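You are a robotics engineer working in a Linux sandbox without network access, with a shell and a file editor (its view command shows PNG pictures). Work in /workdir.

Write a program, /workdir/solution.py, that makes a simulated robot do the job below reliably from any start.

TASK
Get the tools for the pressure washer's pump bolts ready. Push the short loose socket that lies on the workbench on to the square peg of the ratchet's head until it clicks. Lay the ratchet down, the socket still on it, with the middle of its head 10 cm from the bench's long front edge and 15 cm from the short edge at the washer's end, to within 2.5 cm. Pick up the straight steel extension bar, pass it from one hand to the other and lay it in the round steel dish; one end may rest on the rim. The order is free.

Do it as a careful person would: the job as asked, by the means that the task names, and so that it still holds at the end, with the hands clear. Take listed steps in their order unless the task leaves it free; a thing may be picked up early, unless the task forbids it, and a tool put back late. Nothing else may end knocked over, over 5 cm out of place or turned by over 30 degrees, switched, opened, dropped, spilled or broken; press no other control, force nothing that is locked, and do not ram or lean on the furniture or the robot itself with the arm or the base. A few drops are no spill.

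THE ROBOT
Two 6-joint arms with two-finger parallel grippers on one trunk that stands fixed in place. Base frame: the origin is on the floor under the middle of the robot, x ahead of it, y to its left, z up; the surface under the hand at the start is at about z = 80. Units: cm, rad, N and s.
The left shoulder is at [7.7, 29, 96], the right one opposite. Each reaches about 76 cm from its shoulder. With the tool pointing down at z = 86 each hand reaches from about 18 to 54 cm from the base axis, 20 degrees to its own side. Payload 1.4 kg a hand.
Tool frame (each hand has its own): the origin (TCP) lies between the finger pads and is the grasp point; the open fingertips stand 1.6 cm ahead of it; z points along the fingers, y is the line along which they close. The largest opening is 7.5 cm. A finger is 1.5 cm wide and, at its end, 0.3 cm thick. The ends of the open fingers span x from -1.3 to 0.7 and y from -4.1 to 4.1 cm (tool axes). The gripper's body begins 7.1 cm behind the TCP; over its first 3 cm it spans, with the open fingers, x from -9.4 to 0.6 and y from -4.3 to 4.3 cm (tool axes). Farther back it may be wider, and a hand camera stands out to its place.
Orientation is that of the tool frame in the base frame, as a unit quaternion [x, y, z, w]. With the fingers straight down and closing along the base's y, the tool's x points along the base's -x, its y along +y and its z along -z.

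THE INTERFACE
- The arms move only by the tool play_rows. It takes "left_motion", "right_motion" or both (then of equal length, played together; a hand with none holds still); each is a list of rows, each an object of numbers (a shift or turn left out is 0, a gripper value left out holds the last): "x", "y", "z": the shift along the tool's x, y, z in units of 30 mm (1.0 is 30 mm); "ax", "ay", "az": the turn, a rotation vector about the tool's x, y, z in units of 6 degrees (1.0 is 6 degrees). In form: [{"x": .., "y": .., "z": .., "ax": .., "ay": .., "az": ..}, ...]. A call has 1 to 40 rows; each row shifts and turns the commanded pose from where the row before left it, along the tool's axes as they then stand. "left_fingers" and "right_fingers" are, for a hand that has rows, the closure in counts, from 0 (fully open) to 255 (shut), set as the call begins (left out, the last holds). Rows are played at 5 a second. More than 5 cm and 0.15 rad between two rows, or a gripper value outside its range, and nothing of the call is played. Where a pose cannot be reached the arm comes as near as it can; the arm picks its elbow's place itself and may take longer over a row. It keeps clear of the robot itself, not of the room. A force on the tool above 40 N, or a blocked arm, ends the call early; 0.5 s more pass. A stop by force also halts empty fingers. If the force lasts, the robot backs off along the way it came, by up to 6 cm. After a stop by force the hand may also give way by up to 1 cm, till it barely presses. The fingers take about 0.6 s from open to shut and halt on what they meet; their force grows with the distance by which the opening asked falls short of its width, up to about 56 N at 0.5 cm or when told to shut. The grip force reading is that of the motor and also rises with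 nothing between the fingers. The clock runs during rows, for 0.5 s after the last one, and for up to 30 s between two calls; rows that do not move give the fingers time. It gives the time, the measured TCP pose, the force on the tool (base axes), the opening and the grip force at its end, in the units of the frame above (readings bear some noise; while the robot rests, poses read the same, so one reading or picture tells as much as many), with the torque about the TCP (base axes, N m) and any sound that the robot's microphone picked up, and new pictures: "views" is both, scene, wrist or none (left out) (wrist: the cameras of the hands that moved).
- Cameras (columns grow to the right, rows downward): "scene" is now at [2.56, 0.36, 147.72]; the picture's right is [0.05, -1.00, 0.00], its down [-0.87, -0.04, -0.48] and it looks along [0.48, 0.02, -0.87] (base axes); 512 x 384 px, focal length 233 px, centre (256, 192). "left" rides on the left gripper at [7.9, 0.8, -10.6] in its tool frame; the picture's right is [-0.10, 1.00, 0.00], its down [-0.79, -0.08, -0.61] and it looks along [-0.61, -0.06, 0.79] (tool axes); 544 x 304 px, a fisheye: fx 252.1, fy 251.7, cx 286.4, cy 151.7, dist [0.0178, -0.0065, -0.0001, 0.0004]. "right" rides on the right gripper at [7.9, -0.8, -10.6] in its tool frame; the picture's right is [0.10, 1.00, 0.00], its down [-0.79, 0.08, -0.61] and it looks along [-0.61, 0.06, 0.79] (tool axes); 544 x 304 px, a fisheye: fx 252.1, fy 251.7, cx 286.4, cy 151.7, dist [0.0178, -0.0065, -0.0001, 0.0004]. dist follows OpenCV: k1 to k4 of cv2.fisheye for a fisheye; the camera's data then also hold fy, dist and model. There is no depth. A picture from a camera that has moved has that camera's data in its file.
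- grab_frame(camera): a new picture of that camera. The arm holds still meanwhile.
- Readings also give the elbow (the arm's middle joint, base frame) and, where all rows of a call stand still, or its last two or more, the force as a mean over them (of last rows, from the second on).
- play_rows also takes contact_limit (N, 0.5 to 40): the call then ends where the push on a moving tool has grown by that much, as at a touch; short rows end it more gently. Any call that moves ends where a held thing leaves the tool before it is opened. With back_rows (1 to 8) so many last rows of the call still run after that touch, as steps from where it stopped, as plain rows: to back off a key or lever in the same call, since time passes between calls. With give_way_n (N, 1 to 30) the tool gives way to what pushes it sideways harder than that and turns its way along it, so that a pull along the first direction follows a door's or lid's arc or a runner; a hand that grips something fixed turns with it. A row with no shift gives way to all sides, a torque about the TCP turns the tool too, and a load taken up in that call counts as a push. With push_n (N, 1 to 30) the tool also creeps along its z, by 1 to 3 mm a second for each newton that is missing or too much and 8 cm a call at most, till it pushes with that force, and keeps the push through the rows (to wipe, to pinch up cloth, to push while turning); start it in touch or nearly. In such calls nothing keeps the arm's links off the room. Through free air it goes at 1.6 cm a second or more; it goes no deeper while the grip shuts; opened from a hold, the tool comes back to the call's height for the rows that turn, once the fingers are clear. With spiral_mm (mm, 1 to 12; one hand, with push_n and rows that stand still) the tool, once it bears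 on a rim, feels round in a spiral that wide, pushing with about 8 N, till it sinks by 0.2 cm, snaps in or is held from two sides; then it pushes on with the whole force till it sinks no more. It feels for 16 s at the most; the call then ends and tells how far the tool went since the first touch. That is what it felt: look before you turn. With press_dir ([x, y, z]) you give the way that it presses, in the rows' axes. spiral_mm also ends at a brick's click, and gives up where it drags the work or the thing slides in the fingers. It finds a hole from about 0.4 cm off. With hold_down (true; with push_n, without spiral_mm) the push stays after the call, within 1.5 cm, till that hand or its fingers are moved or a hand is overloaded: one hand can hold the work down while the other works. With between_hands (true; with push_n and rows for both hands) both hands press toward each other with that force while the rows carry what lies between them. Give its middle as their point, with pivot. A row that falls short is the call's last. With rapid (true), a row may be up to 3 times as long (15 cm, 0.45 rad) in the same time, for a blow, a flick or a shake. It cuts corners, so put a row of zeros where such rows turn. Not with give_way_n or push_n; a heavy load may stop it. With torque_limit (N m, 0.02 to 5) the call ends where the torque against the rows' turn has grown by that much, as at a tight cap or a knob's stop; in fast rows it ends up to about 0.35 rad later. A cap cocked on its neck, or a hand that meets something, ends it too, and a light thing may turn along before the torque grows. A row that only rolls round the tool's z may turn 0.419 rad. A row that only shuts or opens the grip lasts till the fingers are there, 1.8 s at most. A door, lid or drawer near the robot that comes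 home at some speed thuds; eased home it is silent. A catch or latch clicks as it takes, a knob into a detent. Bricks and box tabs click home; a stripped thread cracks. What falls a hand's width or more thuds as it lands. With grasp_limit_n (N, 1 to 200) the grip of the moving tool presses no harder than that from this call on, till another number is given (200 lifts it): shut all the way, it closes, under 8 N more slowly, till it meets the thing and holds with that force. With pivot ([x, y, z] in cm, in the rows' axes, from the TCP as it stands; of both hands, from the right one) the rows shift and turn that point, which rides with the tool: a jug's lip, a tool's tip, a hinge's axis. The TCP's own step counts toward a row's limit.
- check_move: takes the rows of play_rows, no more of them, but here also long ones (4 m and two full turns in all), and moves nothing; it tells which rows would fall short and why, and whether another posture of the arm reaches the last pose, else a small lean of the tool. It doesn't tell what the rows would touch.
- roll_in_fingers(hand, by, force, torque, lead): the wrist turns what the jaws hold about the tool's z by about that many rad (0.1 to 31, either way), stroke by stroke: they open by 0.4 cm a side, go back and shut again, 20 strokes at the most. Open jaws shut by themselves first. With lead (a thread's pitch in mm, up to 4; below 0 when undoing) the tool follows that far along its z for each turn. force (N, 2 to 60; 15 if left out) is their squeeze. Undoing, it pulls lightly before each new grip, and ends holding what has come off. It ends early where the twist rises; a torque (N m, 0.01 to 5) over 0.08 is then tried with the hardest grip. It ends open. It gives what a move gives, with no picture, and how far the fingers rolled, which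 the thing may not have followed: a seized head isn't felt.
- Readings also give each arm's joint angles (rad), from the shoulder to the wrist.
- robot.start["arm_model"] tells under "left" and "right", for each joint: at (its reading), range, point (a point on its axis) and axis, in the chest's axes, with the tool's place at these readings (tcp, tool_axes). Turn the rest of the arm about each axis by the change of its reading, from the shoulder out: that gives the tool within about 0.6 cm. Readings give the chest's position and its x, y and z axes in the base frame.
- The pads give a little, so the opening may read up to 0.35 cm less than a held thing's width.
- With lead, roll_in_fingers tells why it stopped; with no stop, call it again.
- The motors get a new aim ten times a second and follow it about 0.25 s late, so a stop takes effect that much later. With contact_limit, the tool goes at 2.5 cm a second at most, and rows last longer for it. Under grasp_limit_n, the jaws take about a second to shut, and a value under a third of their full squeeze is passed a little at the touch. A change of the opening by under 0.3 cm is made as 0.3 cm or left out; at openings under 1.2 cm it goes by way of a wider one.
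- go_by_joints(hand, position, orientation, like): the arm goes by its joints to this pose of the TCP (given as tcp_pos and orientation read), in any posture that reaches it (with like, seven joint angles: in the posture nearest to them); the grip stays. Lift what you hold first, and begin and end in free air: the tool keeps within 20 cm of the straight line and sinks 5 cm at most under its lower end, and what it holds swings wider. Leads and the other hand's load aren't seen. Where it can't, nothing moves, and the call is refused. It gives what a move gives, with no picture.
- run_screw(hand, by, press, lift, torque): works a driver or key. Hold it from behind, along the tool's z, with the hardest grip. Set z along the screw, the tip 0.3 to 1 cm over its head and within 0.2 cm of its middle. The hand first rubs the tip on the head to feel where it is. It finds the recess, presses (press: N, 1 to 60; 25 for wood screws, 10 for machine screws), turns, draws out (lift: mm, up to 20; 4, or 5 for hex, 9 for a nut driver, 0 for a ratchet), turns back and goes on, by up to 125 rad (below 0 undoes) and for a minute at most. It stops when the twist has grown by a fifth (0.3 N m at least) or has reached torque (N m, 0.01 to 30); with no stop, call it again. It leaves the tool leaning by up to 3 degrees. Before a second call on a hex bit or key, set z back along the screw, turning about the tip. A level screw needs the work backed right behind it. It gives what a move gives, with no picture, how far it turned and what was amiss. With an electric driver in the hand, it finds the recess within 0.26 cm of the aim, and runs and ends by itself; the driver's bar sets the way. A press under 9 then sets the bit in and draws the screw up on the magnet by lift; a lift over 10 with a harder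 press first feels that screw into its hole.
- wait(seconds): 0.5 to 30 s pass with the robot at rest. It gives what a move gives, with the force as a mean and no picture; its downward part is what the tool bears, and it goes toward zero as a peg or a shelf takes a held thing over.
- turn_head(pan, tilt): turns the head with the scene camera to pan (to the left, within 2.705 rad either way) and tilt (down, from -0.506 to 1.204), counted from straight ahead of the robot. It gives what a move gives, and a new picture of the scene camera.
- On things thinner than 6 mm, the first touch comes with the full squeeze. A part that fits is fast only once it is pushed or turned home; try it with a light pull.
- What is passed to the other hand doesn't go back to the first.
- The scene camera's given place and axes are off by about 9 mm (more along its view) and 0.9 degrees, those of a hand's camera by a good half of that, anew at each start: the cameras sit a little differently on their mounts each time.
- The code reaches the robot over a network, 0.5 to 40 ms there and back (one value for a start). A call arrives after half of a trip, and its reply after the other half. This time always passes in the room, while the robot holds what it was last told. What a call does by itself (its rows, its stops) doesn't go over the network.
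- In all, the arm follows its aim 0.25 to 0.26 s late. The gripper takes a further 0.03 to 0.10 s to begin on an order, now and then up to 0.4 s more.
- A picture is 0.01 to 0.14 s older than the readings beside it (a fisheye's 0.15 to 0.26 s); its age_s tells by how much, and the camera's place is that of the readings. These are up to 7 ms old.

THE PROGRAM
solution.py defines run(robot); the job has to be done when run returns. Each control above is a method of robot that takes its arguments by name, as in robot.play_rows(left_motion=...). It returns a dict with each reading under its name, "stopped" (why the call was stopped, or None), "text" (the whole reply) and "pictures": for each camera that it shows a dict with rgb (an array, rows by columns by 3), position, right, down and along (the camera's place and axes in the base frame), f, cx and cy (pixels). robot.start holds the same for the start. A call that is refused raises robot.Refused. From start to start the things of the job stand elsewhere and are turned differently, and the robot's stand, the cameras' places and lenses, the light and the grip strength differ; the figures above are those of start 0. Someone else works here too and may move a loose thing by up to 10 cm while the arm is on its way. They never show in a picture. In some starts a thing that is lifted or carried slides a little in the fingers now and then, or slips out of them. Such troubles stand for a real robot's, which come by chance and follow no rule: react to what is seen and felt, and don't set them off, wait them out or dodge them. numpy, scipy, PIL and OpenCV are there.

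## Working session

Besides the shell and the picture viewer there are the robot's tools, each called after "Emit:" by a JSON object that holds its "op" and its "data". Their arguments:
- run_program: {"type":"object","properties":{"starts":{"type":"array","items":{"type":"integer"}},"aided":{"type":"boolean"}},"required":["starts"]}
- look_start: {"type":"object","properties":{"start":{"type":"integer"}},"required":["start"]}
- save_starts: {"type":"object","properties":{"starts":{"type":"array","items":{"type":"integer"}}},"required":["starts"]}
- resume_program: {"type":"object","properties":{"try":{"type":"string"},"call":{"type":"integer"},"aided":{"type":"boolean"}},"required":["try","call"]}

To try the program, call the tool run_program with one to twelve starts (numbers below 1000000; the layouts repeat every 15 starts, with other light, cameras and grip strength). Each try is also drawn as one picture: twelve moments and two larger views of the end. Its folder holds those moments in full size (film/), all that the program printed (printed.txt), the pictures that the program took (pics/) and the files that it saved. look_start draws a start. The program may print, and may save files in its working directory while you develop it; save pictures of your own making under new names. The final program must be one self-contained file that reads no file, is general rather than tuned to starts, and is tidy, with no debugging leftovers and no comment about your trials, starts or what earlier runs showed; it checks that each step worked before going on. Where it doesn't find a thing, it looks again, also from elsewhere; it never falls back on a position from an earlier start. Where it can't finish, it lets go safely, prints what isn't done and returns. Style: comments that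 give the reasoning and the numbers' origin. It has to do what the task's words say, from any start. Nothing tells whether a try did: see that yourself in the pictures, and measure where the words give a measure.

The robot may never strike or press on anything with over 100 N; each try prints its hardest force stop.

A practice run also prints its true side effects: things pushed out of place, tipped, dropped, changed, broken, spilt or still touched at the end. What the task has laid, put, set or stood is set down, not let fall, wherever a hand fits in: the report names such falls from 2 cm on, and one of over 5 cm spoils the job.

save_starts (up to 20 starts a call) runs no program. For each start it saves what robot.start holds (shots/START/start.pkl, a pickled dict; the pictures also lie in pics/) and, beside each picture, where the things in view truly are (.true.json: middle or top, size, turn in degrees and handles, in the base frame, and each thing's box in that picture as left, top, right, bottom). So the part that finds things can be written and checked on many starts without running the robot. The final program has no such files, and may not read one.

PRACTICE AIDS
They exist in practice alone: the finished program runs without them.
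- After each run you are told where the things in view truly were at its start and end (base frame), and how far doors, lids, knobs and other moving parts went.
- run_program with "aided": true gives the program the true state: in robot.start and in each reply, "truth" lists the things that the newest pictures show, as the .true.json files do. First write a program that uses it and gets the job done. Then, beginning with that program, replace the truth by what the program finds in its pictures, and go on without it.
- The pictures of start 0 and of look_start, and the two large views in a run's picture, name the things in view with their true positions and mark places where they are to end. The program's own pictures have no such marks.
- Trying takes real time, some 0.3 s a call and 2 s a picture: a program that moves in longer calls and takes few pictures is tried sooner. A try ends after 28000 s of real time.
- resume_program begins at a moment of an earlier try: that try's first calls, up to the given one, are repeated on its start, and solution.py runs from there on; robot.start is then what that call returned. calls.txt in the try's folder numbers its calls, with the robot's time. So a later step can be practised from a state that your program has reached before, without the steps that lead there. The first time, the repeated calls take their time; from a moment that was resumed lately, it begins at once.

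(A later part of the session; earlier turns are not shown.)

```bash
cd /workdir && cat src/a_geometry.py src/b_survey.py
```

```text
import cv2
import numpy as np
from scipy.spatial.transform import Rotation

BENCH_Z = 80.0          # height of the bench top, from the robot's description
UP = np.array([0.0, 0.0, 1.0])
FINGERS_DOWN = np.diag([-1.0, 1.0, -1.0])
FULL_GAP = 7.5
HANDS = ("left", "right")
SIDE = {"left": 1.0, "right": -1.0}     # sign of y on each arm's own side


class Setback(Exception):
    """A step did not work out; whoever can try it another way catches this."""


# ---------------------------------------------------------------- geometry

def unit(v):
    v = np.asarray(v, float)
    return v / np.linalg.norm(v, axis=-1, keepdims=True)


def turn(vector):
    """Rotation matrix of a rotation vector (rad)."""
    angle = np.linalg.norm(vector)
    if angle < 1e-12:
        return np.eye(3)
    x, y, z = np.asarray(vector) / angle
    k = np.array([[0, -z, y], [z, 0, -x], [-y, x, 0]])
    return np.eye(3) + np.sin(angle) * k + (1 - np.cos(angle)) * k @ k


def about(axis, degrees):
    return turn(unit(axis) * np.radians(degrees))


def turn_vector(matrix):
    return Rotation.from_matrix(matrix).as_rotvec()


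def level(degrees):
    """Level unit vector, counted from the base's x toward its y."""
    return np.array([np.cos(np.radians(degrees)), np.sin(np.radians(degrees)), 0.0])


def heading(v):
    return np.degrees(np.arctan2(v[1], v[0]))


def angle_between(a, b):
    return np.degrees(np.arccos(np.clip(unit(a) @ unit(b), -1, 1)))


class Pose:
    """A place p and axes R (as columns)."""

    def __init__(self, p, R=np.eye(3)):
        self.p, self.R = np.array(p, float), np.array(R, float)

    def __matmul__(self, other):
        return Pose(self.p + self.R @ other.p, self.R @ other.R)

    def inverse(self):
        return Pose(-self.R.T @ self.p, self.R.T)

    def at(self, points):
        return self.p + np.asarray(points, float) @ self.R.T

    def local(self, points):
        return (np.asarray(points, float) - self.p) @ self.R

    def shifted(self, by):
        return Pose(self.p + by, self.R)

    def nudged(self, step):
        """Shifted by step[:3] and turned about its own place by step[3:], in base axes."""
        return Pose(self.p + step[:3], turn(step[3:]) @ self.R)

    def step_to(self, other):
        return np.r_[other.p - self.p, turn_vector(other.R @ self.R.T)]


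def axes_from(z, y):
    """Right-handed axes with this z, and y as near to the given one as can be."""
    z = unit(z)
    y = unit(y - z * (np.asarray(y) @ z))
    return np.column_stack([np.cross(y, z), y, z])


def camera_pose(picture):
    axes = np.column_stack([picture["right"], picture["down"], picture["along"]])
    return Pose(picture["position"], Rotation.from_matrix(axes).as_matrix())


# ---------------------------------------------------------------- arms

class Arm:
    """Kinematics of one arm. The links stand at the read angles plus `offsets`, and the
    camera sits `mount` away from where it is told to be; Survey estimates both."""

    JOINTS = [0, 1, 3, 4, 5, 6]     # the third of the seven readings is a dummy
    # How far friction alone keeps each joint from its command (measured in free air).
    FRICTION = np.radians([0.25, 0.75, 0.5, 0.4, 0.4, 0.45])

    def __init__(self, name, start):
        model = start["arm_model"][name]
        chest = Pose(start["chest position"], np.array(start["chest axes"]).T)
        self.name = name
        self.home = np.array(model["at"])[self.JOINTS]
        self.limits = np.array(model["range"])[self.JOINTS]
        self.points = chest.at(np.array(model["point"])[self.JOINTS])
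        self.axes = unit(np.array(model["axis"])[self.JOINTS] @ chest.R.T)
        tool_axes = Rotation.from_matrix(chest.R @ np.array(model["tool_axes"]).T).as_matrix()
        self.tool = Pose(chest.at(model["tcp"]), tool_axes)
        read = Pose(start[name + "_tcp_pos"],
                    Rotation.from_quat(start[name + "_orientation"]).as_matrix())
        self.seat = read.inverse() @ camera_pose(start["pictures"][name])
        self.offsets = np.zeros(6)
        self.mount = np.zeros(6)
        self.take(start)
        self.aim = self.q       # the commanded angles, which the rows count from

    def take(self, reply):
        self.q = np.array(reply[self.name + "_joint angles"])[self.JOINTS]
        self.gap = reply[self.name + "_finger_gap"]
        self.force = np.array(reply[self.name + "_contact_force"])

    def chain(self, q):
        """Tool pose at these angles, and a point and the direction of each joint's axis."""
        carried, points, axes = Pose(np.zeros(3)), [], []
        for point, axis, angle in zip(self.points, self.axes, q - self.home):
            points.append(carried.at(point))
            axes.append(carried.R @ axis)
            R = turn(axis * angle)
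            carried = carried @ Pose(point - R @ point, R)
        return carried @ self.tool, np.array(points), np.array(axes)

    def pose_at(self, q):
        """Where the tool truly is when these angles are read."""
        return self.chain(q + self.offsets)[0]

    @property
    def pose(self):
        return self.pose_at(self.q)

    @property
    def camera(self):
        """The camera's true pose in the tool frame."""
        return self.seat.nudged(self.mount)

    def absorb_lag(self):
        """In free air, lag beyond friction is the sag of a load. Counting the command from
        where the arm hangs makes later moves allow for it."""
        self.aim = self.q + np.clip(self.aim - self.q, -self.FRICTION, self.FRICTION)

    def solve(self, pose, seed):
        """Angles to be read when the tool truly has this pose; None if out of reach."""
        q = seed.copy()
        low, high = self.limits[:, 0] + 0.02, self.limits[:, 1] - 0.02
        weights = np.array([1, 1, 1, 20, 20, 20])   # a turn counts as over a hand's length
        for _ in range(40):
            now, points, axes = self.chain(q + self.offsets)
            miss = now.step_to(pose) * weights
            if np.linalg.norm(miss) < 0.005:
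                return q
            jac = np.vstack([np.cross(axes, now.p - points).T, axes.T]) * weights[:, None]
            step = np.linalg.solve(jac.T @ jac + 0.3 * np.eye(6), jac.T @ miss)
            q, before = np.clip(q + step / max(1, np.abs(step).max() / 0.4), low, high), q
            if np.abs(q - before).max() < 1e-5:
                break
        return None

    def ease(self, *poses):
        """How far (rad) the postures for these poses keep from the joints' ends; -1 if out of reach."""
        q, least = self.home, np.inf
        for pose in poses:
            q = self.solve(pose, q)
            if q is None:
                return -1.0
            room = np.minimum(q - self.limits[:, 0], self.limits[:, 1] - q)
            room[2] = (q[2] - 0.45) / 2     # the elbow: near straight, the arm is soft and inexact
            room[3] *= 2                    # the wrist's pitch works near its end in all downward poses
            least = min(least, room.min())
        return least


# ---------------------------------------------------------------- pictures

def blur(image, sigma):
    return cv2.GaussianBlur(image.astype(np.float32), (0, 0), sigma)


def sample(image, pixels, border=0.0):
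    """Bilinear values of a float image at pixels (..., 2)."""
    flat = np.asarray(pixels, np.float32).reshape(-1, 2)
    rows = -(-len(flat) // 1024)        # OpenCV's maps must stay under 32768 on a side
    grid = np.zeros((rows * 1024, 2), np.float32)
    grid[:len(flat)] = flat
    values = cv2.remap(image, grid.reshape(rows, 1024, 2), None, cv2.INTER_LINEAR,
                       borderValue=border)
    return values.reshape((-1,) + image.shape[2:])[:len(flat)].reshape(
        np.shape(pixels)[:-1] + image.shape[2:])


class Grid:
    """A level raster over the bench; rows run along x, columns along y."""

    def __init__(self, x0, x1, y0, y1, cell):
        self.origin, self.cell = np.array([x0, y0], float), cell
        rows, columns = np.mgrid[:round((x1 - x0) / cell), :round((y1 - y0) / cell)]
        self.points = self.place(np.stack([rows, columns], -1))
        self.shape = rows.shape

    def place(self, cells):
        xy = self.origin + self.cell * np.asarray(cells, float)
        return np.concatenate([xy, np.full(xy.shape[:-1] + (1,), BENCH_Z)], -1)

    def pixels(self, points):
        return ((np.asarray(points)[..., :2] - self.origin) / self.cell)[..., ::-1]


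# All that the hands can reach of the bench: finely for its grain, coarsely for searching.
FINE = Grid(18, 74, -48, 42, 0.1)
COARSE = Grid(14, 78, -52, 52, 0.2)


class View:
    """A picture with its lens, its given pose and the best estimate of its true pose."""

    def __init__(self, picture, arm=None):
        self.rgb, self.arm = picture["rgb"], arm
        self.focal = np.array([picture["f"], picture.get("fy", picture["f"])])
        self.centre = np.array([picture["cx"], picture["cy"]])
        self.dist = picture.get("dist")
        self.given = camera_pose(picture)
        if arm:
            self.q, self.gap = arm.q, arm.gap
        self.pose = self.expected()
        self.grey = np.log(self.rgb.astype(np.float32).mean(2) + 10)
        self.grains, self.softened = {}, {}
        self.tied = 0
        self.find_wood()

    def expected(self):
        return self.arm.pose_at(self.q) @ self.arm.camera if self.arm else self.given

    @property
    def tool(self):
        """Where the tool was, going by this picture."""
        return self.pose @ self.arm.camera.inverse()

    def bend(self, angle):
        return 1 + np.polyval(np.r_[self.dist[::-1], 0], angle * angle)

    def image_of(self, v):
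        """Pixels of points given in the camera's own axes."""
        if self.dist is None:
            return v[..., :2] / np.maximum(v[..., 2:], 1e-6) * self.focal + self.centre
        off = np.hypot(v[..., 0], v[..., 1]) + 1e-9
        angle = np.minimum(np.arctan2(off, v[..., 2]), 1.6)
        return v[..., :2] * (angle * self.bend(angle) / off)[..., None] * self.focal + self.centre

    def project(self, points):
        return self.image_of(self.pose.local(points))

    def soft(self, sigma):
        if sigma not in self.softened:
            self.softened[sigma] = blur(self.grey, sigma)
        return self.softened[sigma]

    def find_wood(self):
        """Wood is the warmest large surface. Its tint shifts with the light, so it is read from
        each picture; the floor lies 0.35 below it on this scale, steel and the fingers 0.55."""
        logs = np.log(blur(self.rgb, 0.8) + 4)
        warmth = 2 * logs[..., 0] - logs[..., 1] - logs[..., 2]
        ahead = sample(warmth, self.project(COARSE.points[100:220:3, 120:380:3]), np.nan)
        ahead = ahead[np.isfinite(ahead)]
        if len(ahead) < 50:
            ahead = warmth.ravel()
        self.tint = warmth - np.median(ahead[ahead > np.percentile(ahead, 85) - 0.25])
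        self.wood = (self.tint > -0.22) & (logs[..., 0] > np.log(35))
        # The share of each pixel that is not wood, from red less blue, scaled to be zero on any
        # grey (wood has e^0.42 times the red that grey has). It is linear, so edges stay put.
        # Steel that mirrors the bench counts as wood: only its upper faces show.
        ratio = np.median((logs[..., 0] - logs[..., 2])[self.wood]) if self.wood.any() else 0.4
        red = blur(self.rgb[..., 0] - np.exp(ratio - 0.42) * self.rgb[..., 2], 0.5)
        around = (blur(red * self.wood, 7) + 0.01 * red.max()) / (blur(self.wood, 7) + 0.02)
        self.steel = np.clip(1.25 - red / np.maximum(0.6 * around, 5), 0, 1).astype(np.float32)
        self.clear = np.ones_like(self.steel)

    def grain(self, coarse, bench):
        """The bench top as seen from straight above, band-passed to leave the grain without
        the shadows: (grain, where it is valid, the pose it was drawn with)."""
        if coarse in self.grains:
            drift = self.grains[coarse][2].step_to(self.pose)
            if np.linalg.norm(drift[:3]) + 25 * np.linalg.norm(drift[3:]) < 0.15:
                return self.grains[coarse]
        grid = COARSE if coarse else FINE
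        v = self.pose.local(grid.points).astype(np.float32)
        pixels = self.image_of(v).astype(np.float32)
        wood = cv2.morphologyEx(self.wood.astype(np.uint8), cv2.MORPH_CLOSE, np.ones((3, 3)))
        wood = cv2.erode(wood, np.ones((5, 5)), borderValue=0)
        footprint = (v * v).sum(-1) / self.focal[0] / (self.pose.p[2] - BENCH_Z)    # cm a pixel
        valid = (cv2.remap(wood, pixels, None, cv2.INTER_NEAREST) * bench.covers(grid.points, 1.2)
                 * (footprint < (2.8 * grid.cell if self.arm else 0.9))).astype(np.float32)
        smooth = blur(self.grey, 0.9 if coarse and self.arm else 0.5)
        grey = cv2.remap(smooth, pixels, None, cv2.INTER_LINEAR) * valid
        band = sum(sign * blur(grey, s) / (blur(valid, s) + 1e-3) for sign, s in ((1, 1), (-1, 4.5)))
        self.grains[coarse] = np.tanh(band * valid / 0.05), valid, self.pose
        return self.grains[coarse]


def match_patches(first, second, half, search, most):
    """Cells of `first` and the cells of `second` that show the same grain, by correlation."""
    size = 2 * half + 1
    usable = (cv2.blur(first[1], (size, size)) > 0.93) & (cv2.blur(second[1], (size, size)) > 0.6)
    cells = np.argwhere(usable[half:-half:half, half:-half:half]) * half + half
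    cells = cells[np.unique(np.linspace(0, len(cells) - 1, min(most, len(cells))).astype(int))]
    padded = cv2.copyMakeBorder(second[0], search, search, search, search, cv2.BORDER_CONSTANT)
    pairs = []
    for r, c in cells:
        score = cv2.matchTemplate(
            padded[r - half:r + half + 1 + 2 * search, c - half:c + half + 1 + 2 * search],
            first[0][r - half:r + half + 1, c - half:c + half + 1], cv2.TM_CCOEFF_NORMED)
        _, best, _, (j, i) = cv2.minMaxLoc(score)
        if best < 0.5 or not (0 < i < 2 * search and 0 < j < 2 * search):
            continue
        n = score[i - 1:i + 2, j - 1:j + 2]     # a paraboloid through the peak gives fractions
        skew = (n[0, 2] + n[2, 0] - n[0, 0] - n[2, 2]) / 4
        curve = np.array([[2 * best - n[0, 1] - n[2, 1], skew], [skew, 2 * best - n[1, 0] - n[1, 2]]])
        if np.linalg.det(curve) > 1e-7:
            part = np.linalg.solve(curve, [(n[2, 1] - n[0, 1]) / 2, (n[1, 2] - n[1, 0]) / 2])
            if np.abs(part).max() < 1:
                pairs.append([r, c, r + i - search + part[0], c + j - search + part[1]])
    pairs = np.array(pairs).reshape(-1, 4)
    if len(pairs) >= 8:
        _, agree = cv2.findHomography(pairs[:, :2].copy(), pairs[:, 2:].copy(), cv2.RANSAC, 1.5)
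        if agree is not None and agree.sum() >= max(8, 0.3 * len(pairs)):
            return pairs[agree.ravel() > 0]
    return pairs[:0]


class Bench:
    """The bench's front left corner (the washer's end) and the way its edges run."""

    def __init__(self, views):
        # Each edge is a step: in tint at the left (floor), in brightness at the front (the
        # bench's darker face and shelf). Edges lower down fall elsewhere in each view.
        def step(image_of, rows):
            total, seen = np.zeros(COARSE.shape), np.zeros(COARSE.shape)
            for view in views:
                flat = sample(image_of(view), view.project(COARSE.points), np.nan)
                wood = sample(view.wood.astype(np.float32), view.project(COARSE.points))
                kernel = np.r_[-np.ones(4), 0, np.ones(4)] / 4
                rise = cv2.filter2D(flat, -1, kernel[:, None] if rows else -kernel[None])
                inside = np.roll(wood, -4, 0) if rows else np.roll(wood, 4, 1)
                known = np.isfinite(rise) & (inside > 0.5)
                total[known] += np.clip(rise[known], -0.4, 0.4)
                seen += known
            return (total / (seen + 0.5)).astype(np.float32)

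        fronts, lefts = step(lambda v: v.grey, True), step(lambda v: v.tint, False)
        depths, widths = np.arange(15, 50, 0.1), np.arange(5, 48, 0.1)
        best = -np.inf
        for yaw in np.arange(-20, 20.1, 0.5):
            deep, wide = level(yaw), level(yaw + 90)
            lines = depths[:, None, None] * deep + np.arange(-35, 15, 0.5)[:, None] * wide
            front = sample(fronts, COARSE.pixels(lines)).mean(1)
            # The top's own edge is the hindmost of the strong steps.
            strong = np.flatnonzero((front > 0.5 * front.max()) & (front > np.roll(front, 1))
                                    & (front >= np.roll(front, -1)))
            depth = depths[strong[-1] if len(strong) else 0]
            lines = widths[:, None, None] * wide + (depth + np.arange(2, 30, 0.5))[:, None] * deep
            left = sample(lefts, COARSE.pixels(lines)).mean(1)
            if front.max() + left.max() > best:
                best = front.max() + left.max()
                self.clarity = min(front.max(), left.max())
                self.frame = Pose(depth * deep + widths[left.argmax()] * wide + BENCH_Z * UP,
                                  about(UP, yaw))

    def place(self, from_front, from_left, height=0.0):
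        return self.frame.at([from_front, -from_left, height])

    def covers(self, points, margin):
        inside = self.frame.local(points)
        return (inside[..., 0] > margin) & (inside[..., 1] < -margin)


class Survey:
    """Puts all pictures into one true frame, and so calibrates the arms.

    The readings are off by degrees, mostly through a fixed offset in each joint. Every picture
    shows the same flat, grained bench top, so matching the grain ties the cameras' poses to
    each other; the fingertips tie each camera to its tool. One least-squares fit gives the
    poses, the joints' offsets and the cameras' seats."""

    # Expected errors (cm, rad), from the robot's description: its "2 to 6 degrees" at the hand
    # come mostly from the wrist. SLACK is what offsets and seat leave unexplained in a picture.
    OFFSETS = np.radians([1.2, 0.8, 1.5, 2.5, 1.5, 2.5])
    MOUNT = np.array([0.4, 0.4, 0.4, 0.008, 0.008, 0.008])
    SCENE = np.array([0.9, 0.9, 0.9, 0.014, 0.014, 0.014])
    SLACK = np.array([0.09, 0.09, 0.09, 0.0035, 0.0035, 0.0035])
    TIP = np.array([0.52, FULL_GAP / 2 + 0.12, 1.55])   # a fingertip's corner nearest the camera

    def __init__(self, arms, scene):
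        self.arms, self.scene = list(arms.values()), scene
        self.views = [scene]
        self.ties = {}      # (view, view) -> the rays of both to the same spots, and their weight
        self.tips = []      # (view, pixels of its two fingertips)
        self.clear = {}     # arm -> pixels that its gripper leaves free: when open, when holding
        self.bench = Bench([scene])

    def tie(self, view, other, search):
        coarse = other is self.scene
        grid = COARSE if coarse else FINE
        first, second = view.grain(coarse, self.bench), other.grain(coarse, self.bench)
        pairs = match_patches(first, second, 14 if coarse else 16, round(search / grid.cell), 70)
        self.ties.pop((view, other), None)
        if len(pairs):
            # A match is good to about half a cell across the grain and a whole one along it.
            self.ties[view, other] = (first[2].local(grid.place(pairs[:, :2])),
                                      second[2].local(grid.place(pairs[:, 2:])),
                                      np.array([2.0, 1.0]) / grid.cell)
        return len(pairs)

    def tie_to_neighbours(self, view, count):
        valid = view.grain(False, self.bench)[1][::8, ::8]
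        others = [v for v in self.views[1:self.views.index(view)] if v.tied and False in v.grains]
        others.sort(key=lambda v: -(v.grains[False][1][::8, ::8] * valid).sum())
        view.tied += sum(self.tie(view, other, 0.6) for other in others[:count])

    def calibrate(self, views):
        """Takes in the first pictures, whose poses may be off by up to 5 cm on the bench."""
        self.views += views
        for arm in self.arms:
            own = [v for v in views if v.arm is arm]
            if own:
                self.tips.append((own[0], self.find_tips(own)))
                self.clear[arm] = self.find_gripper(own)
        for view in views:
            view.clear = self.clear[view.arm][0]
        for search in (5.0, 1.6):
            for view in views:
                view.tied = self.tie(view, self.scene, search)
            self.solve(6)
        for view in views:
            self.tie_to_neighbours(view, 4)
        self.solve(4)
        self.bench = Bench([v for v in self.views if v.tied or v is self.scene])

    def add(self, view):
        """Takes in a later picture. The first ones stay for good, of the rest the last few."""
        if len(self.views) > 20:
            old = self.views.pop(-7)
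            self.ties = {pair: tie for pair, tie in self.ties.items() if old not in pair}
        self.views.append(view)
        self.tie_to_neighbours(view, 3)
        if view.tied < 40:
            view.tied += self.tie(view, self.scene, 1.6)
        self.solve(3)

    def find_tips(self, views):
        """The fingers stay put in the pictures while the bright bench moves behind them."""
        red = np.percentile([v.rgb[..., 0] for v in views], 75, axis=0).astype(np.float32)
        view, found = views[0], []
        for side in (1, -1):
            tip, root = view.image_of(view.arm.seat.local(
                np.array([self.TIP, self.TIP + [-0.3, 0.6, -3.5]]) * [1, side, 1]))
            way = unit(tip - root)
            window = tip + np.stack(np.meshgrid(*[np.arange(-36, 36, 0.25)] * 2), -1)
            values, along = sample(red, window), (window - tip) @ way
            middle = (np.percentile(values[along < -15], 12) + np.median(values[along > 5])) / 2
            _, labels = cv2.connectedComponents((values < middle).astype(np.uint8))
            finger = labels == np.bincount(labels[(along < -18) & (labels > 0)], minlength=1).argmax()
            end = along[finger].max()
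            spot = window[finger & (along > end - 3)].mean(0)
            found.append(spot + way * (end - (spot - tip) @ way))
        return np.array(found)

    def find_gripper(self, views):
        """What is never lit wood, from the fingertips' row to the picture's foot, is the gripper."""
        tips = self.tips[-1][1]
        lit = [v.rgb[..., 0] > 0.55 * np.median(v.rgb[..., 0][v.wood]) for v in views]
        never = ~np.any([v.wood & bright for v, bright in zip(views, lit)], axis=0)
        rows, columns = np.indices(never.shape)
        back = rows - np.interp(columns, *tips[np.argsort(tips[:, 0])].T)
        aside = np.maximum(columns - tips[:, 0].max(), tips[:, 0].min() - columns)
        wedge = (back > -2) & (aside < 6 + back)        # the fingers flare by about 45 degrees
        corners = np.hypot(*(np.stack([columns, rows], -1) - views[0].centre).T).T > 255
        return [1 - cv2.dilate((hidden | corners).astype(np.float32), np.ones((7, 7)))
                for hidden in (wedge & never, wedge)]

    def solve(self, rounds):
        """Gauss-Newton over all views' poses and each arm's offsets and mount."""
        count = len(self.views)
        size = 6 * count + 12 * len(self.arms)
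        own = {arm: 6 * count + 12 * k + np.arange(12) for k, arm in enumerate(self.arms)}
        for _ in range(rounds):
            normal, slope = np.zeros((size, size)), np.zeros(size)

            def add(index, jac, miss):
                normal[np.ix_(index, index)] += jac.T @ jac
                slope[index] += jac.T @ miss

            for (first, second), tie in self.ties.items():
                i, j = self.views.index(first), self.views.index(second)
                add(np.r_[6 * i:6 * i + 6, 6 * j:6 * j + 6],
                    *self.tie_terms(first.pose, second.pose, *tie))
            add(np.arange(6), np.diag(1 / self.SCENE),
                self.scene.given.step_to(self.scene.pose) / self.SCENE)
            for i, view in enumerate(self.views[1:], 1):
                expected = view.expected()
                tool, points, axes = view.arm.chain(view.q + view.arm.offsets)
                by_joints = np.vstack([np.cross(axes, expected.p - points).T, axes.T])
                jac = np.hstack([np.eye(6), -by_joints, -np.kron(np.eye(2), tool.R)])
                miss = expected.step_to(view.pose) / self.SLACK
                trust = 1 / np.sqrt(1 + miss @ miss / 30) / self.SLACK      # a pressed arm bends
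                add(np.r_[6 * i:6 * i + 6, own[view.arm]], jac * trust[:, None],
                    miss * self.SLACK * trust)
            for arm in self.arms:
                spread = np.r_[self.OFFSETS, self.MOUNT]
                add(own[arm], np.diag(1 / spread), np.r_[arm.offsets, arm.mount] / spread)
            for view, pixels in self.tips:
                def miss_at(mount):
                    tips = view.arm.seat.nudged(mount).local([self.TIP, self.TIP * [1, -1, 1]])
                    return (view.image_of(tips) - pixels).ravel() / 0.5     # half a pixel
                miss = miss_at(view.arm.mount)
                jac = [(miss_at(view.arm.mount + 1e-4 * e) - miss) / 1e-4 for e in np.eye(6)]
                add(own[view.arm][6:], np.array(jac).T, miss)
            step = -np.linalg.solve(normal, slope)
            for i, view in enumerate(self.views):
                view.pose = view.pose.nudged(step[6 * i:6 * i + 6])
            for arm in self.arms:
                arm.offsets = arm.offsets + step[own[arm][:6]]
                arm.mount = arm.mount + step[own[arm][6:]]

    @staticmethod
    def tie_terms(first, second, rays_first, rays_second, weight):
        """How far apart the tied rays meet the bench, and how that changes with the two poses."""
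        spots, jacs = [], []
        for pose, rays in ((first, rays_first), (second, rays_second)):
            way = rays @ pose.R.T
            reach = way * (BENCH_Z - pose.p[2]) / way[:, 2:]
            shift = np.concatenate([np.tile(np.eye(2), (len(way), 1, 1)),
                                    -(way[:, :2] / way[:, 2:])[..., None]], -1)
            spots.append((pose.p + reach)[:, :2])
            jacs.append(np.concatenate([shift, np.cross(reach[:, None], shift)], -1))
        miss = spots[0] - spots[1]
        jac = np.concatenate([jacs[0], -jacs[1]], -1)
        # Taken relative to the cameras' height, else shrinking the whole scene would pay.
        jac[..., [2, 8]] -= (miss / (first.p[2] + second.p[2] - 2 * BENCH_Z))[..., None]
        weight = weight / np.sqrt(1 + ((miss * weight) ** 2).sum(1, keepdims=True) / 2)
        return (jac * weight[..., None]).reshape(-1, 12), (miss * weight).ravel()
```

```bash
cd /workdir && cat src/c_things.py
```

```text
# ---------------------------------------------------------------- finding things

class Shape:
    """A thing's outline from above: half widths along its x axis (cm), seen at `height`.
    `top` is its greatest height, and `least` the score under which a match is not believed."""

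    def __init__(self, name, profile, height, top, least, turns=True):
        self.name, self.height, self.top, self.least, self.turns = name, height, top, least, turns
        along, half = np.array(profile, float).T
        outline = np.r_[np.c_[along, half], np.c_[along, -half][::-1]].astype(np.float32)
        self.hull = np.array([(x, y, z) for x, y in outline for z in (0, top)])
        self.radius = np.linalg.norm(outline, axis=1).max() + 0.8
        step = 0.05 if self.radius < 3 else 0.1
        spots = np.stack(np.meshgrid(*[np.arange(-self.radius, self.radius, step)] * 2), -1)
        spots = spots.reshape(-1, 2)
        spots = spots[np.abs(spots[:, 1]) < half.max() + 0.7]
        depth = np.array([cv2.pointPolygonTest(outline, tuple(s), True) for s in spots])
        # Steel is expected in a band inside the outline, and wood in a band outside it.
        inner, outer = (depth > 0) & (depth < 0.9), (depth < 0) & (depth > -0.6)
        self.spots = np.c_[spots, np.zeros(len(spots))][inner | outer]
        self.weights = (inner / inner.sum() - outer / outer.sum())[inner | outer]
        self.filling = np.c_[spots, np.zeros(len(spots))][depth > 0][::23]

    def kernel(self, yaw, cell):
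        middle = int(self.radius / cell) + 1
        cells = np.round(self.spots @ about(UP, yaw).T / cell).astype(int) + middle
        kernel = np.zeros((2 * middle + 1, 2 * middle + 1), np.float32)
        np.add.at(kernel, (cells[:, 0], cells[:, 1]), self.weights)
        return kernel


def disc(radius):
    return [(-radius * np.cos(a), radius * np.sin(a)) for a in np.linspace(0, np.pi, 25)]


# Sizes are those of 3/8 inch drive tools, as measured in calibrated pictures. The ratchet's x
# runs from the middle of its neck, which is about its balance point, toward the head; the bar's
# from its middle toward the thick end.
SOCKET_LENGTH, SOCKET_WIDTH = 2.7, 1.86
NECK_TO_PEG, NECK_HEIGHT, NECK_WIDTH = 7.08, 1.2, 1.15
BAR_LENGTH, BAR_HEIGHT, BAR_WIDTH = 15.0, 0.7, 1.25
DISH_RADIUS, DISH_HEIGHT = 7.35, 4.2
SOCKET = Shape("socket", disc(0.88), SOCKET_LENGTH, SOCKET_LENGTH, 0.5, turns=False)
DISH = Shape("dish", disc(DISH_RADIUS), DISH_HEIGHT, DISH_HEIGHT, 0.4, turns=False)
RATCHET = Shape("ratchet", [(-10.9, 0.55), (-8, 0.8), (-3.3, 0.8), (-2.2, 0.5), (3.7, 0.5),
                            (5.2, 1.5), (7.9, 1.5), (8.7, 0.9)], 1.45, 3.0, 0.5)
BAR = Shape("extension bar", [(-7.5, 0.5), (4, 0.5), (5.2, 0.7), (7.5, 0.7)], 0.95, 1.7, 0.45)


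def climb(score, steps, rounds):
    """Pattern search from zero for the numbers with the highest score."""
    x, steps = np.zeros(len(steps)), np.array(steps, float)
    best = score(x)
    for _ in range(rounds):
        for _ in range(12):
            before = best
            for move in np.diag(steps)[steps > 0]:
                for trial in (x + move, x - move):
                    value = score(trial)
                    if value > best:
                        x, best = trial, value
                        break
            if best == before:
                break
        steps /= 2
    return x, best


class Finder:
    """Looks for steel shapes on the wood, in views from which the known things are blanked."""

    def __init__(self, views, bench, known):
        self.views, self.bench, self.masks = views, bench, []
        for view in views:
            mask = view.clear.copy()
            for shape, pose in known.items():
                pixels = view.project(pose.at(shape.hull)).round().astype(np.int32)
                cv2.fillConvexPoly(mask, cv2.convexHull(pixels), 0)
            self.masks.append(mask)

    def steel_at(self, points):
        """From +0.5 where the views show steel at these points to -0.5 for wood; 0 where nothing
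        is known. Near views count for more."""
        total = weight = seen = 0.0
        for view, mask in zip(self.views, self.masks):
            pixels = view.project(points)
            clear = sample(mask, pixels)
            share = clear / (((points - view.pose.p) ** 2).sum(-1) / 400) ** 2
            total = total + share * (sample(view.steel, pixels) - 0.5)
            weight, seen = weight + share, np.maximum(seen, clear)
        return (total / (weight + 1e-9) * seen * self.bench.covers(points, 0.3)).astype(np.float32)

    def search(self, shape, allowed):
        """The best place for a shape among the allowed cells of the coarse grid: (pose, score),
        a perfect match scoring 1."""
        steel = self.steel_at(COARSE.points + shape.height * UP)
        best, pose = -np.inf, None
        for yaw in range(0, 360, 3) if shape.turns else [0]:
            score = cv2.filter2D(steel, -1, shape.kernel(yaw, COARSE.cell),
                                 borderType=cv2.BORDER_CONSTANT)
            score[~allowed] = -1
            cell = np.unravel_index(score.argmax(), score.shape)
            if score[cell] > best:
                best, pose = score[cell], Pose(COARSE.place(cell), about(UP, yaw))
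        return self.refine(shape, pose)

    def refine(self, shape, pose):
        reach = shape.radius + 2
        grid = Grid(pose.p[0] - reach, pose.p[0] + reach, pose.p[1] - reach, pose.p[1] + reach, 0.07)
        steel = blur(self.steel_at(grid.points + shape.height * UP), 1.0)

        def moved(x):
            return pose @ Pose([x[0], x[1], 0], about(UP, x[2]))

        x, score = climb(lambda x: sample(steel, grid.pixels(moved(x).at(shape.spots))) @ shape.weights,
                         [0.3, 0.3, 2.0 * shape.turns], 5)
        return moved(x), score


def contrast(view, points, outward, sigma):
    """How much brighter the view is just outward of these points than just inward of them."""
    here = view.project(points)
    across = (0.7 + 0.5 * sigma) * unit(view.project(points + 0.05 * outward) - here)
    sides = sample(view.soft(sigma), np.array([here + across, here - across]))
    return sides[0] - sides[1]


def fit_socket(view, socket):
    """Slides an upright socket (origin at its foot, z up its axis) across its axis till its top,
    which is always dark, meets the one in the view: (pose, score)."""
    outward = np.array([level(a) for a in range(0, 360, 6)])
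    rim = SOCKET_WIDTH / 2 * outward + SOCKET_LENGTH * UP

    def score(x, sigma):
        points = socket.at(rim + [x[0], x[1], 0])
        return np.tanh(contrast(view, points, outward @ socket.R.T, sigma) / 0.5).mean()

    offsets = np.arange(-0.6, 0.61, 0.1)
    start = max((np.array([a, b]) for a in offsets for b in offsets), key=lambda x: score(x, 1.2))
    x, best = climb(lambda x: score(start + x, 0.7), [0.05, 0.05], 4)
    return socket @ Pose([*(start + x), 0]), best


class Head:
    """The ratchet's head in its own axes: from the peg's foot, x away from the handle and z up
    the peg. Its chrome shows any shade, but the two screws are always dark and its edges stay."""

    PEG_HALF, PEG_TOP = 0.45, 1.08
    RING = 0.87
    SCREWS = np.array([[-1.77, 0.605, 0], [-1.77, -0.605, 0]])
    OUTLINE = [(-2.85, 0.72), (-1.75, 1.46), (0.86, 1.46), (1.68, 0.8)]
    OUTLINE_Z = -0.15
    MIDDLE = np.array([-0.7, 0, -0.7])
    HEIGHT = 2.0            # of the peg's foot above the bench
    ROLL = 23.0             # it rests on its reversing lever and one edge of its back

    def __init__(self):
        half, top = self.PEG_HALF, self.PEG_TOP
        corners = [(half, half), (-half, half), (-half, -half), (half, -half)]
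        lines = [((*a, top), (*b, top), 8) for a, b in zip(corners, corners[1:] + corners[:1])]
        lines += [((*a, 0.25), (*a, top), 6) for a in corners]
        ring = [(*(self.RING * level(a))[:2], 0.07) for a in range(0, 361, 15)]
        lines += [(a, b, 1) for a, b in zip(ring, ring[1:])]
        rim = [(x, y, self.OUTLINE_Z) for x, y in self.OUTLINE]
        rim += [(x, -y, z) for x, y, z in rim[::-1]]
        lines += [(a, b, 4) for a, b in zip(rim, rim[1:])]
        self.edges = np.concatenate([np.linspace(a, b, 2 * n + 1)[1::2] for a, b, n in lines])
        self.ways = np.concatenate([np.tile(unit(np.subtract(b, a)), (n, 1)) for a, b, n in lines])
        circle = np.array([level(a) for a in range(0, 360, 45)])
        self.dots = self.SCREWS[:, None] + 0.07 * circle
        self.halos = self.SCREWS[:, None] + 0.33 * circle

    def resting(self, ratchet, roll):
        """Where the head is if the ratchet lies on the bench at this pose."""
        return ratchet @ Pose([NECK_TO_PEG, -0.5 * np.sin(np.radians(roll)), self.HEIGHT],
                              about([1, 0, 0], roll))

    def score(self, pose, views, sigma):
        total = 0.0
        for view in views:
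            grey = view.soft(sigma)
            pixels = view.project(pose.at(np.r_[self.edges, self.edges + 0.1 * self.ways]))
            here, way = pixels[:len(self.edges)], unit(pixels[len(self.edges):] - pixels[:len(self.edges)])
            across = (0.7 + 0.5 * sigma) * way[:, ::-1] * [1, -1]
            sides = sample(grey, np.array([here + across, here - across]))
            edges = np.tanh(np.abs(sides[0] - sides[1]) / 0.35) * sample(view.clear, here)
            pixels = view.project(pose.at(np.array([self.halos, self.dots])))
            halos, dots = sample(grey, pixels)
            darkness = np.sort(halos, 1)[:, :5].mean(1) - dots.mean(1)
            screws = np.tanh(darkness / 0.6) * sample(view.clear, pixels[1, :, 0])
            total += edges.mean() + screws.mean()
        return total / len(views)

    def fit(self, pose, views, free, within=0.6):
        """The pose near this one that suits the views; `free` are first steps for shifts along
        the ratchet's x, level y and the vertical (cm) and for roll and yaw (degrees)."""
        along = pose.R[:, 0]
        across = unit(np.cross(UP, along))

        def moved(x):
            return Pose(pose.p + x[0] * along + x[1] * across + x[2] * UP,
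                        about(UP, x[4]) @ about(along, x[3]) @ pose.R)

        offsets = np.arange(-within, within + 0.01, 0.1)
        start = max((np.array([a, b, 0, 0, 0]) for a in offsets for b in offsets),
                    key=lambda x: self.score(moved(x), views, 1.2))
        start += climb(lambda x: self.score(moved(start + x), views, 1.2), free, 2)[0]
        x, score = climb(lambda x: self.score(moved(start + x), views, 0.7), np.array(free) / 2, 4)
        return moved(start + x), score

    def follow(self, pose, view):
        """Shifts the head in its own plane till the screw nearer the camera meets the darkest
        dot about it. That one stays in sight when the socket and the fingers hide the rest."""
        k = np.argmin(np.linalg.norm(pose.at(self.SCREWS) - view.pose.p, axis=1))

        def darkness(shifts, sigma):
            points = np.array([self.halos[k], self.dots[k]]) + shifts[..., None, None, :]
            greys = sample(view.soft(sigma), view.project(pose.at(points)))
            return np.sort(greys[..., 0, :], -1)[..., :6].mean(-1) - greys[..., 1, :].mean(-1)

        shifts = np.stack(np.meshgrid(*[np.arange(-0.5, 0.51, 0.02)] * 2, [0.0]), -1).reshape(-1, 3)
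        values = darkness(shifts, 0.7)
        return pose @ Pose(shifts[values.argmax()]), values.max()


HEAD = Head()
```

```bash
cd /workdir && cat src/d_motion.py
```

```text
# ---------------------------------------------------------------- moving

def lean(hand, yaw=0.0, pitch=0.0, roll=0.0):
    """Tool axes: turned inward by yaw, then leant so that the fingers point ahead by pitch
    and toward the other arm by roll (degrees)."""
    side = SIDE[hand]
    return (about([1, 0, 0], -side * roll) @ about([0, 1, 0], -pitch)
            @ about(UP, -side * yaw) @ FINGERS_DOWN)


def slanted(way, slant, tilt=0.0):
    """Tool axes with the fingers closing across the level direction `way`: they point along it
    by `slant` from straight down (the camera trails), and are tilted about it (degrees)."""
    z = np.sin(np.radians(slant)) * way - np.cos(np.radians(slant)) * UP
    return about(way, tilt) @ axes_from(z, np.cross(UP, way))


class Body:
    """The robot's controls, in true poses."""

    def __init__(self, robot):
        self.robot = robot
        self.arms = {hand: Arm(hand, robot.start) for hand in HANDS}
        self.reply = robot.start
        self.survey = None

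    def take(self, reply):
        self.reply = reply
        for arm in self.arms.values():
            arm.take(reply)
        return reply

    def route(self, hand, goals, pace):
        """Joint angles along straight lines through the goals, `pace` cm (or a twentieth of
        that in rad) apart, slowing at the end so that the soft arm does not overshoot."""
        arm = self.arms[hand]
        q, angles = arm.aim, []
        start = arm.pose_at(q)
        for goal in goals:
            step = start.step_to(goal)
            span = max(np.linalg.norm(step[:3]), 20 * np.linalg.norm(step[3:]))
            shares = np.linspace(0, 1, int(span / pace) + 2)[1:]
            if goal is goals[-1] and span > pace / 2:
                shares = np.r_[shares[:-1], 1 - shares[0] * np.array([0.45, 0.12, 0])]
            for share in shares:
                pose = start.nudged(share * step)
                found = arm.solve(pose, q)
                if found is None and share == 1:
                    raise Setback(f"the {hand} hand cannot reach {pose.p.round(1)}")
                if found is not None:
                    q = found
                    angles.append(q)
            start = goal
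        return angles

    def play(self, routes, **options):
        """Plays the routes of one or both hands. True if nothing stopped them."""
        length = max(len(angles) for angles in routes.values())
        for first in range(0, length, 40):
            rows = {}
            for hand, angles in routes.items():
                arm, rows[hand + "_motion"] = self.arms[hand], []
                for k in range(first, min(first + 40, length)):
                    q = angles[min(k, len(angles) - 1)]
                    step = arm.chain(arm.aim)[0].inverse() @ arm.chain(q)[0]
                    numbers = np.r_[step.p / 3, np.degrees(turn_vector(step.R)) / 6]
                    rows[hand + "_motion"].append(
                        dict(zip(("x", "y", "z", "ax", "ay", "az"), numbers.tolist())))
                    arm.aim = q
            reply = self.take(self.robot.play_rows(**rows, **options))
            # After a stop, or a pose out of reach, the rows count from where the tool is.
            short = [hand for hand in routes
                     if reply["stopped"] or f"{hand} hand out of reach" in reply["text"]]
            for hand in short:
                self.arms[hand].aim = self.arms[hand].q
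            if short:
                return False
        return True

    def press(self, hand, *goals, pace=0.5, **options):
        """A move that may end in touch: the soft arm presses by 3 to 4 N for each cm it falls short."""
        return self.play({hand: self.route(hand, goals, pace)}, **options)

    def move(self, hand, *goals, pace=2.5, **options):
        """A move through free air."""
        self.press(hand, *goals, pace=pace, **options)
        self.arms[hand].absorb_lag()
        if np.linalg.norm(self.arms[hand].pose.p - goals[-1].p) > 3.5:
            raise Setback(f"the {hand} hand was held up on its way")

    def rest(self, hand, rows=2, **options):
        return self.play({hand: [self.arms[hand].aim] * rows}, **options)

    def settle(self, hand, goal, tolerance=0.15, tries=4):
        """Friction leaves the tool millimetres off its command, so the miss is added to it."""
        arm = self.arms[hand]
        for _ in range(tries):
            miss = arm.pose.step_to(goal)
            if np.linalg.norm(miss[:3]) < tolerance and np.linalg.norm(miss[3:]) < 0.015:
                break
            self.press(hand, arm.pose_at(arm.aim).nudged(0.8 * miss), pace=2.0)
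        return np.linalg.norm(arm.pose.p - goal.p)

    def fingers(self, hand, gap, rows=4, **options):
        counts = int(round(255 * (1 - gap / FULL_GAP)))
        self.rest(hand, rows, **{hand + "_fingers": counts}, **options)

    def pictured(self, hand):
        """The picture that came with the last reply."""
        view = View(self.reply["pictures"][hand], self.arms[hand])
        if self.survey.clear:
            view.clear = self.survey.clear[view.arm][int(view.gap < FULL_GAP - 0.2)]
        return view

    def photograph(self, hand, *goals, pace=2.5, touching=False):
        """Moves, and takes a picture after a rest, as it may be 0.26 s old."""
        arm = self.arms[hand]
        angles = self.route(hand, goals, pace) or [arm.aim]
        if not self.play({hand: angles + angles[-1:] * 2}, views="wrist"):
            self.rest(hand, views="wrist")
        if goals and not touching:
            arm.absorb_lag()
        return self.pictured(hand)

    def look(self, hand, *goals, pace=2.5):
        view = self.photograph(hand, *goals, pace=pace)
        self.survey.add(view)
        return view

    def parking(self, hand):
        """Out to the side, where the arm hides nothing from the head's camera."""
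        return Pose([24, 40 * SIDE[hand], 100], FINGERS_DOWN)

    # TCP behind the bench's front edge, to the arm's own side, above the bench; yaw, pitch, roll.
    # They vary every joint, look at the bench's near half and keep 15 cm short of the washer.
    CALIBRATION = [(2, 14, 17, 0, -8, 0), (8, 6, 12, -25, 12, 15), (6, 0, 18, 30, 10, 20),
                   (10, 8, 11, 85, 25, 0), (2, -6, 12, 60, -5, 25), (0, 18, 10, 70, 0, -8)]

    def within_reach(self, hand, pose):
        """The pose, drawn toward the shoulder till the arm has it with ease."""
        arm = self.arms[hand]
        for _ in range(20):
            if arm.ease(pose) > 0.15:
                break
            pose = pose.shifted(1.5 * unit((arm.points[0] - pose.p) * [1, 1, 0]))
        return pose

    def calibrate(self):
        self.play({hand: self.route(hand, [self.parking(hand)], 3.0) for hand in HANDS})
        scene = View(self.take(self.robot.turn_head(pan=0.0, tilt=1.0))["pictures"]["scene"])
        self.survey = Survey(self.arms, scene)
        front = self.survey.bench.place(0, 27)[0]
        views = []
        for hand in HANDS:
            for depth, out, height, *angles in self.CALIBRATION:
                pose = Pose([front + depth, SIDE[hand] * out, BENCH_Z + height], lean(hand, *angles))
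                views.append(self.photograph(hand, self.within_reach(hand, pose), pace=3.0))
            self.move(hand, self.parking(hand), pace=3.0)
        self.survey.calibrate(views)
```

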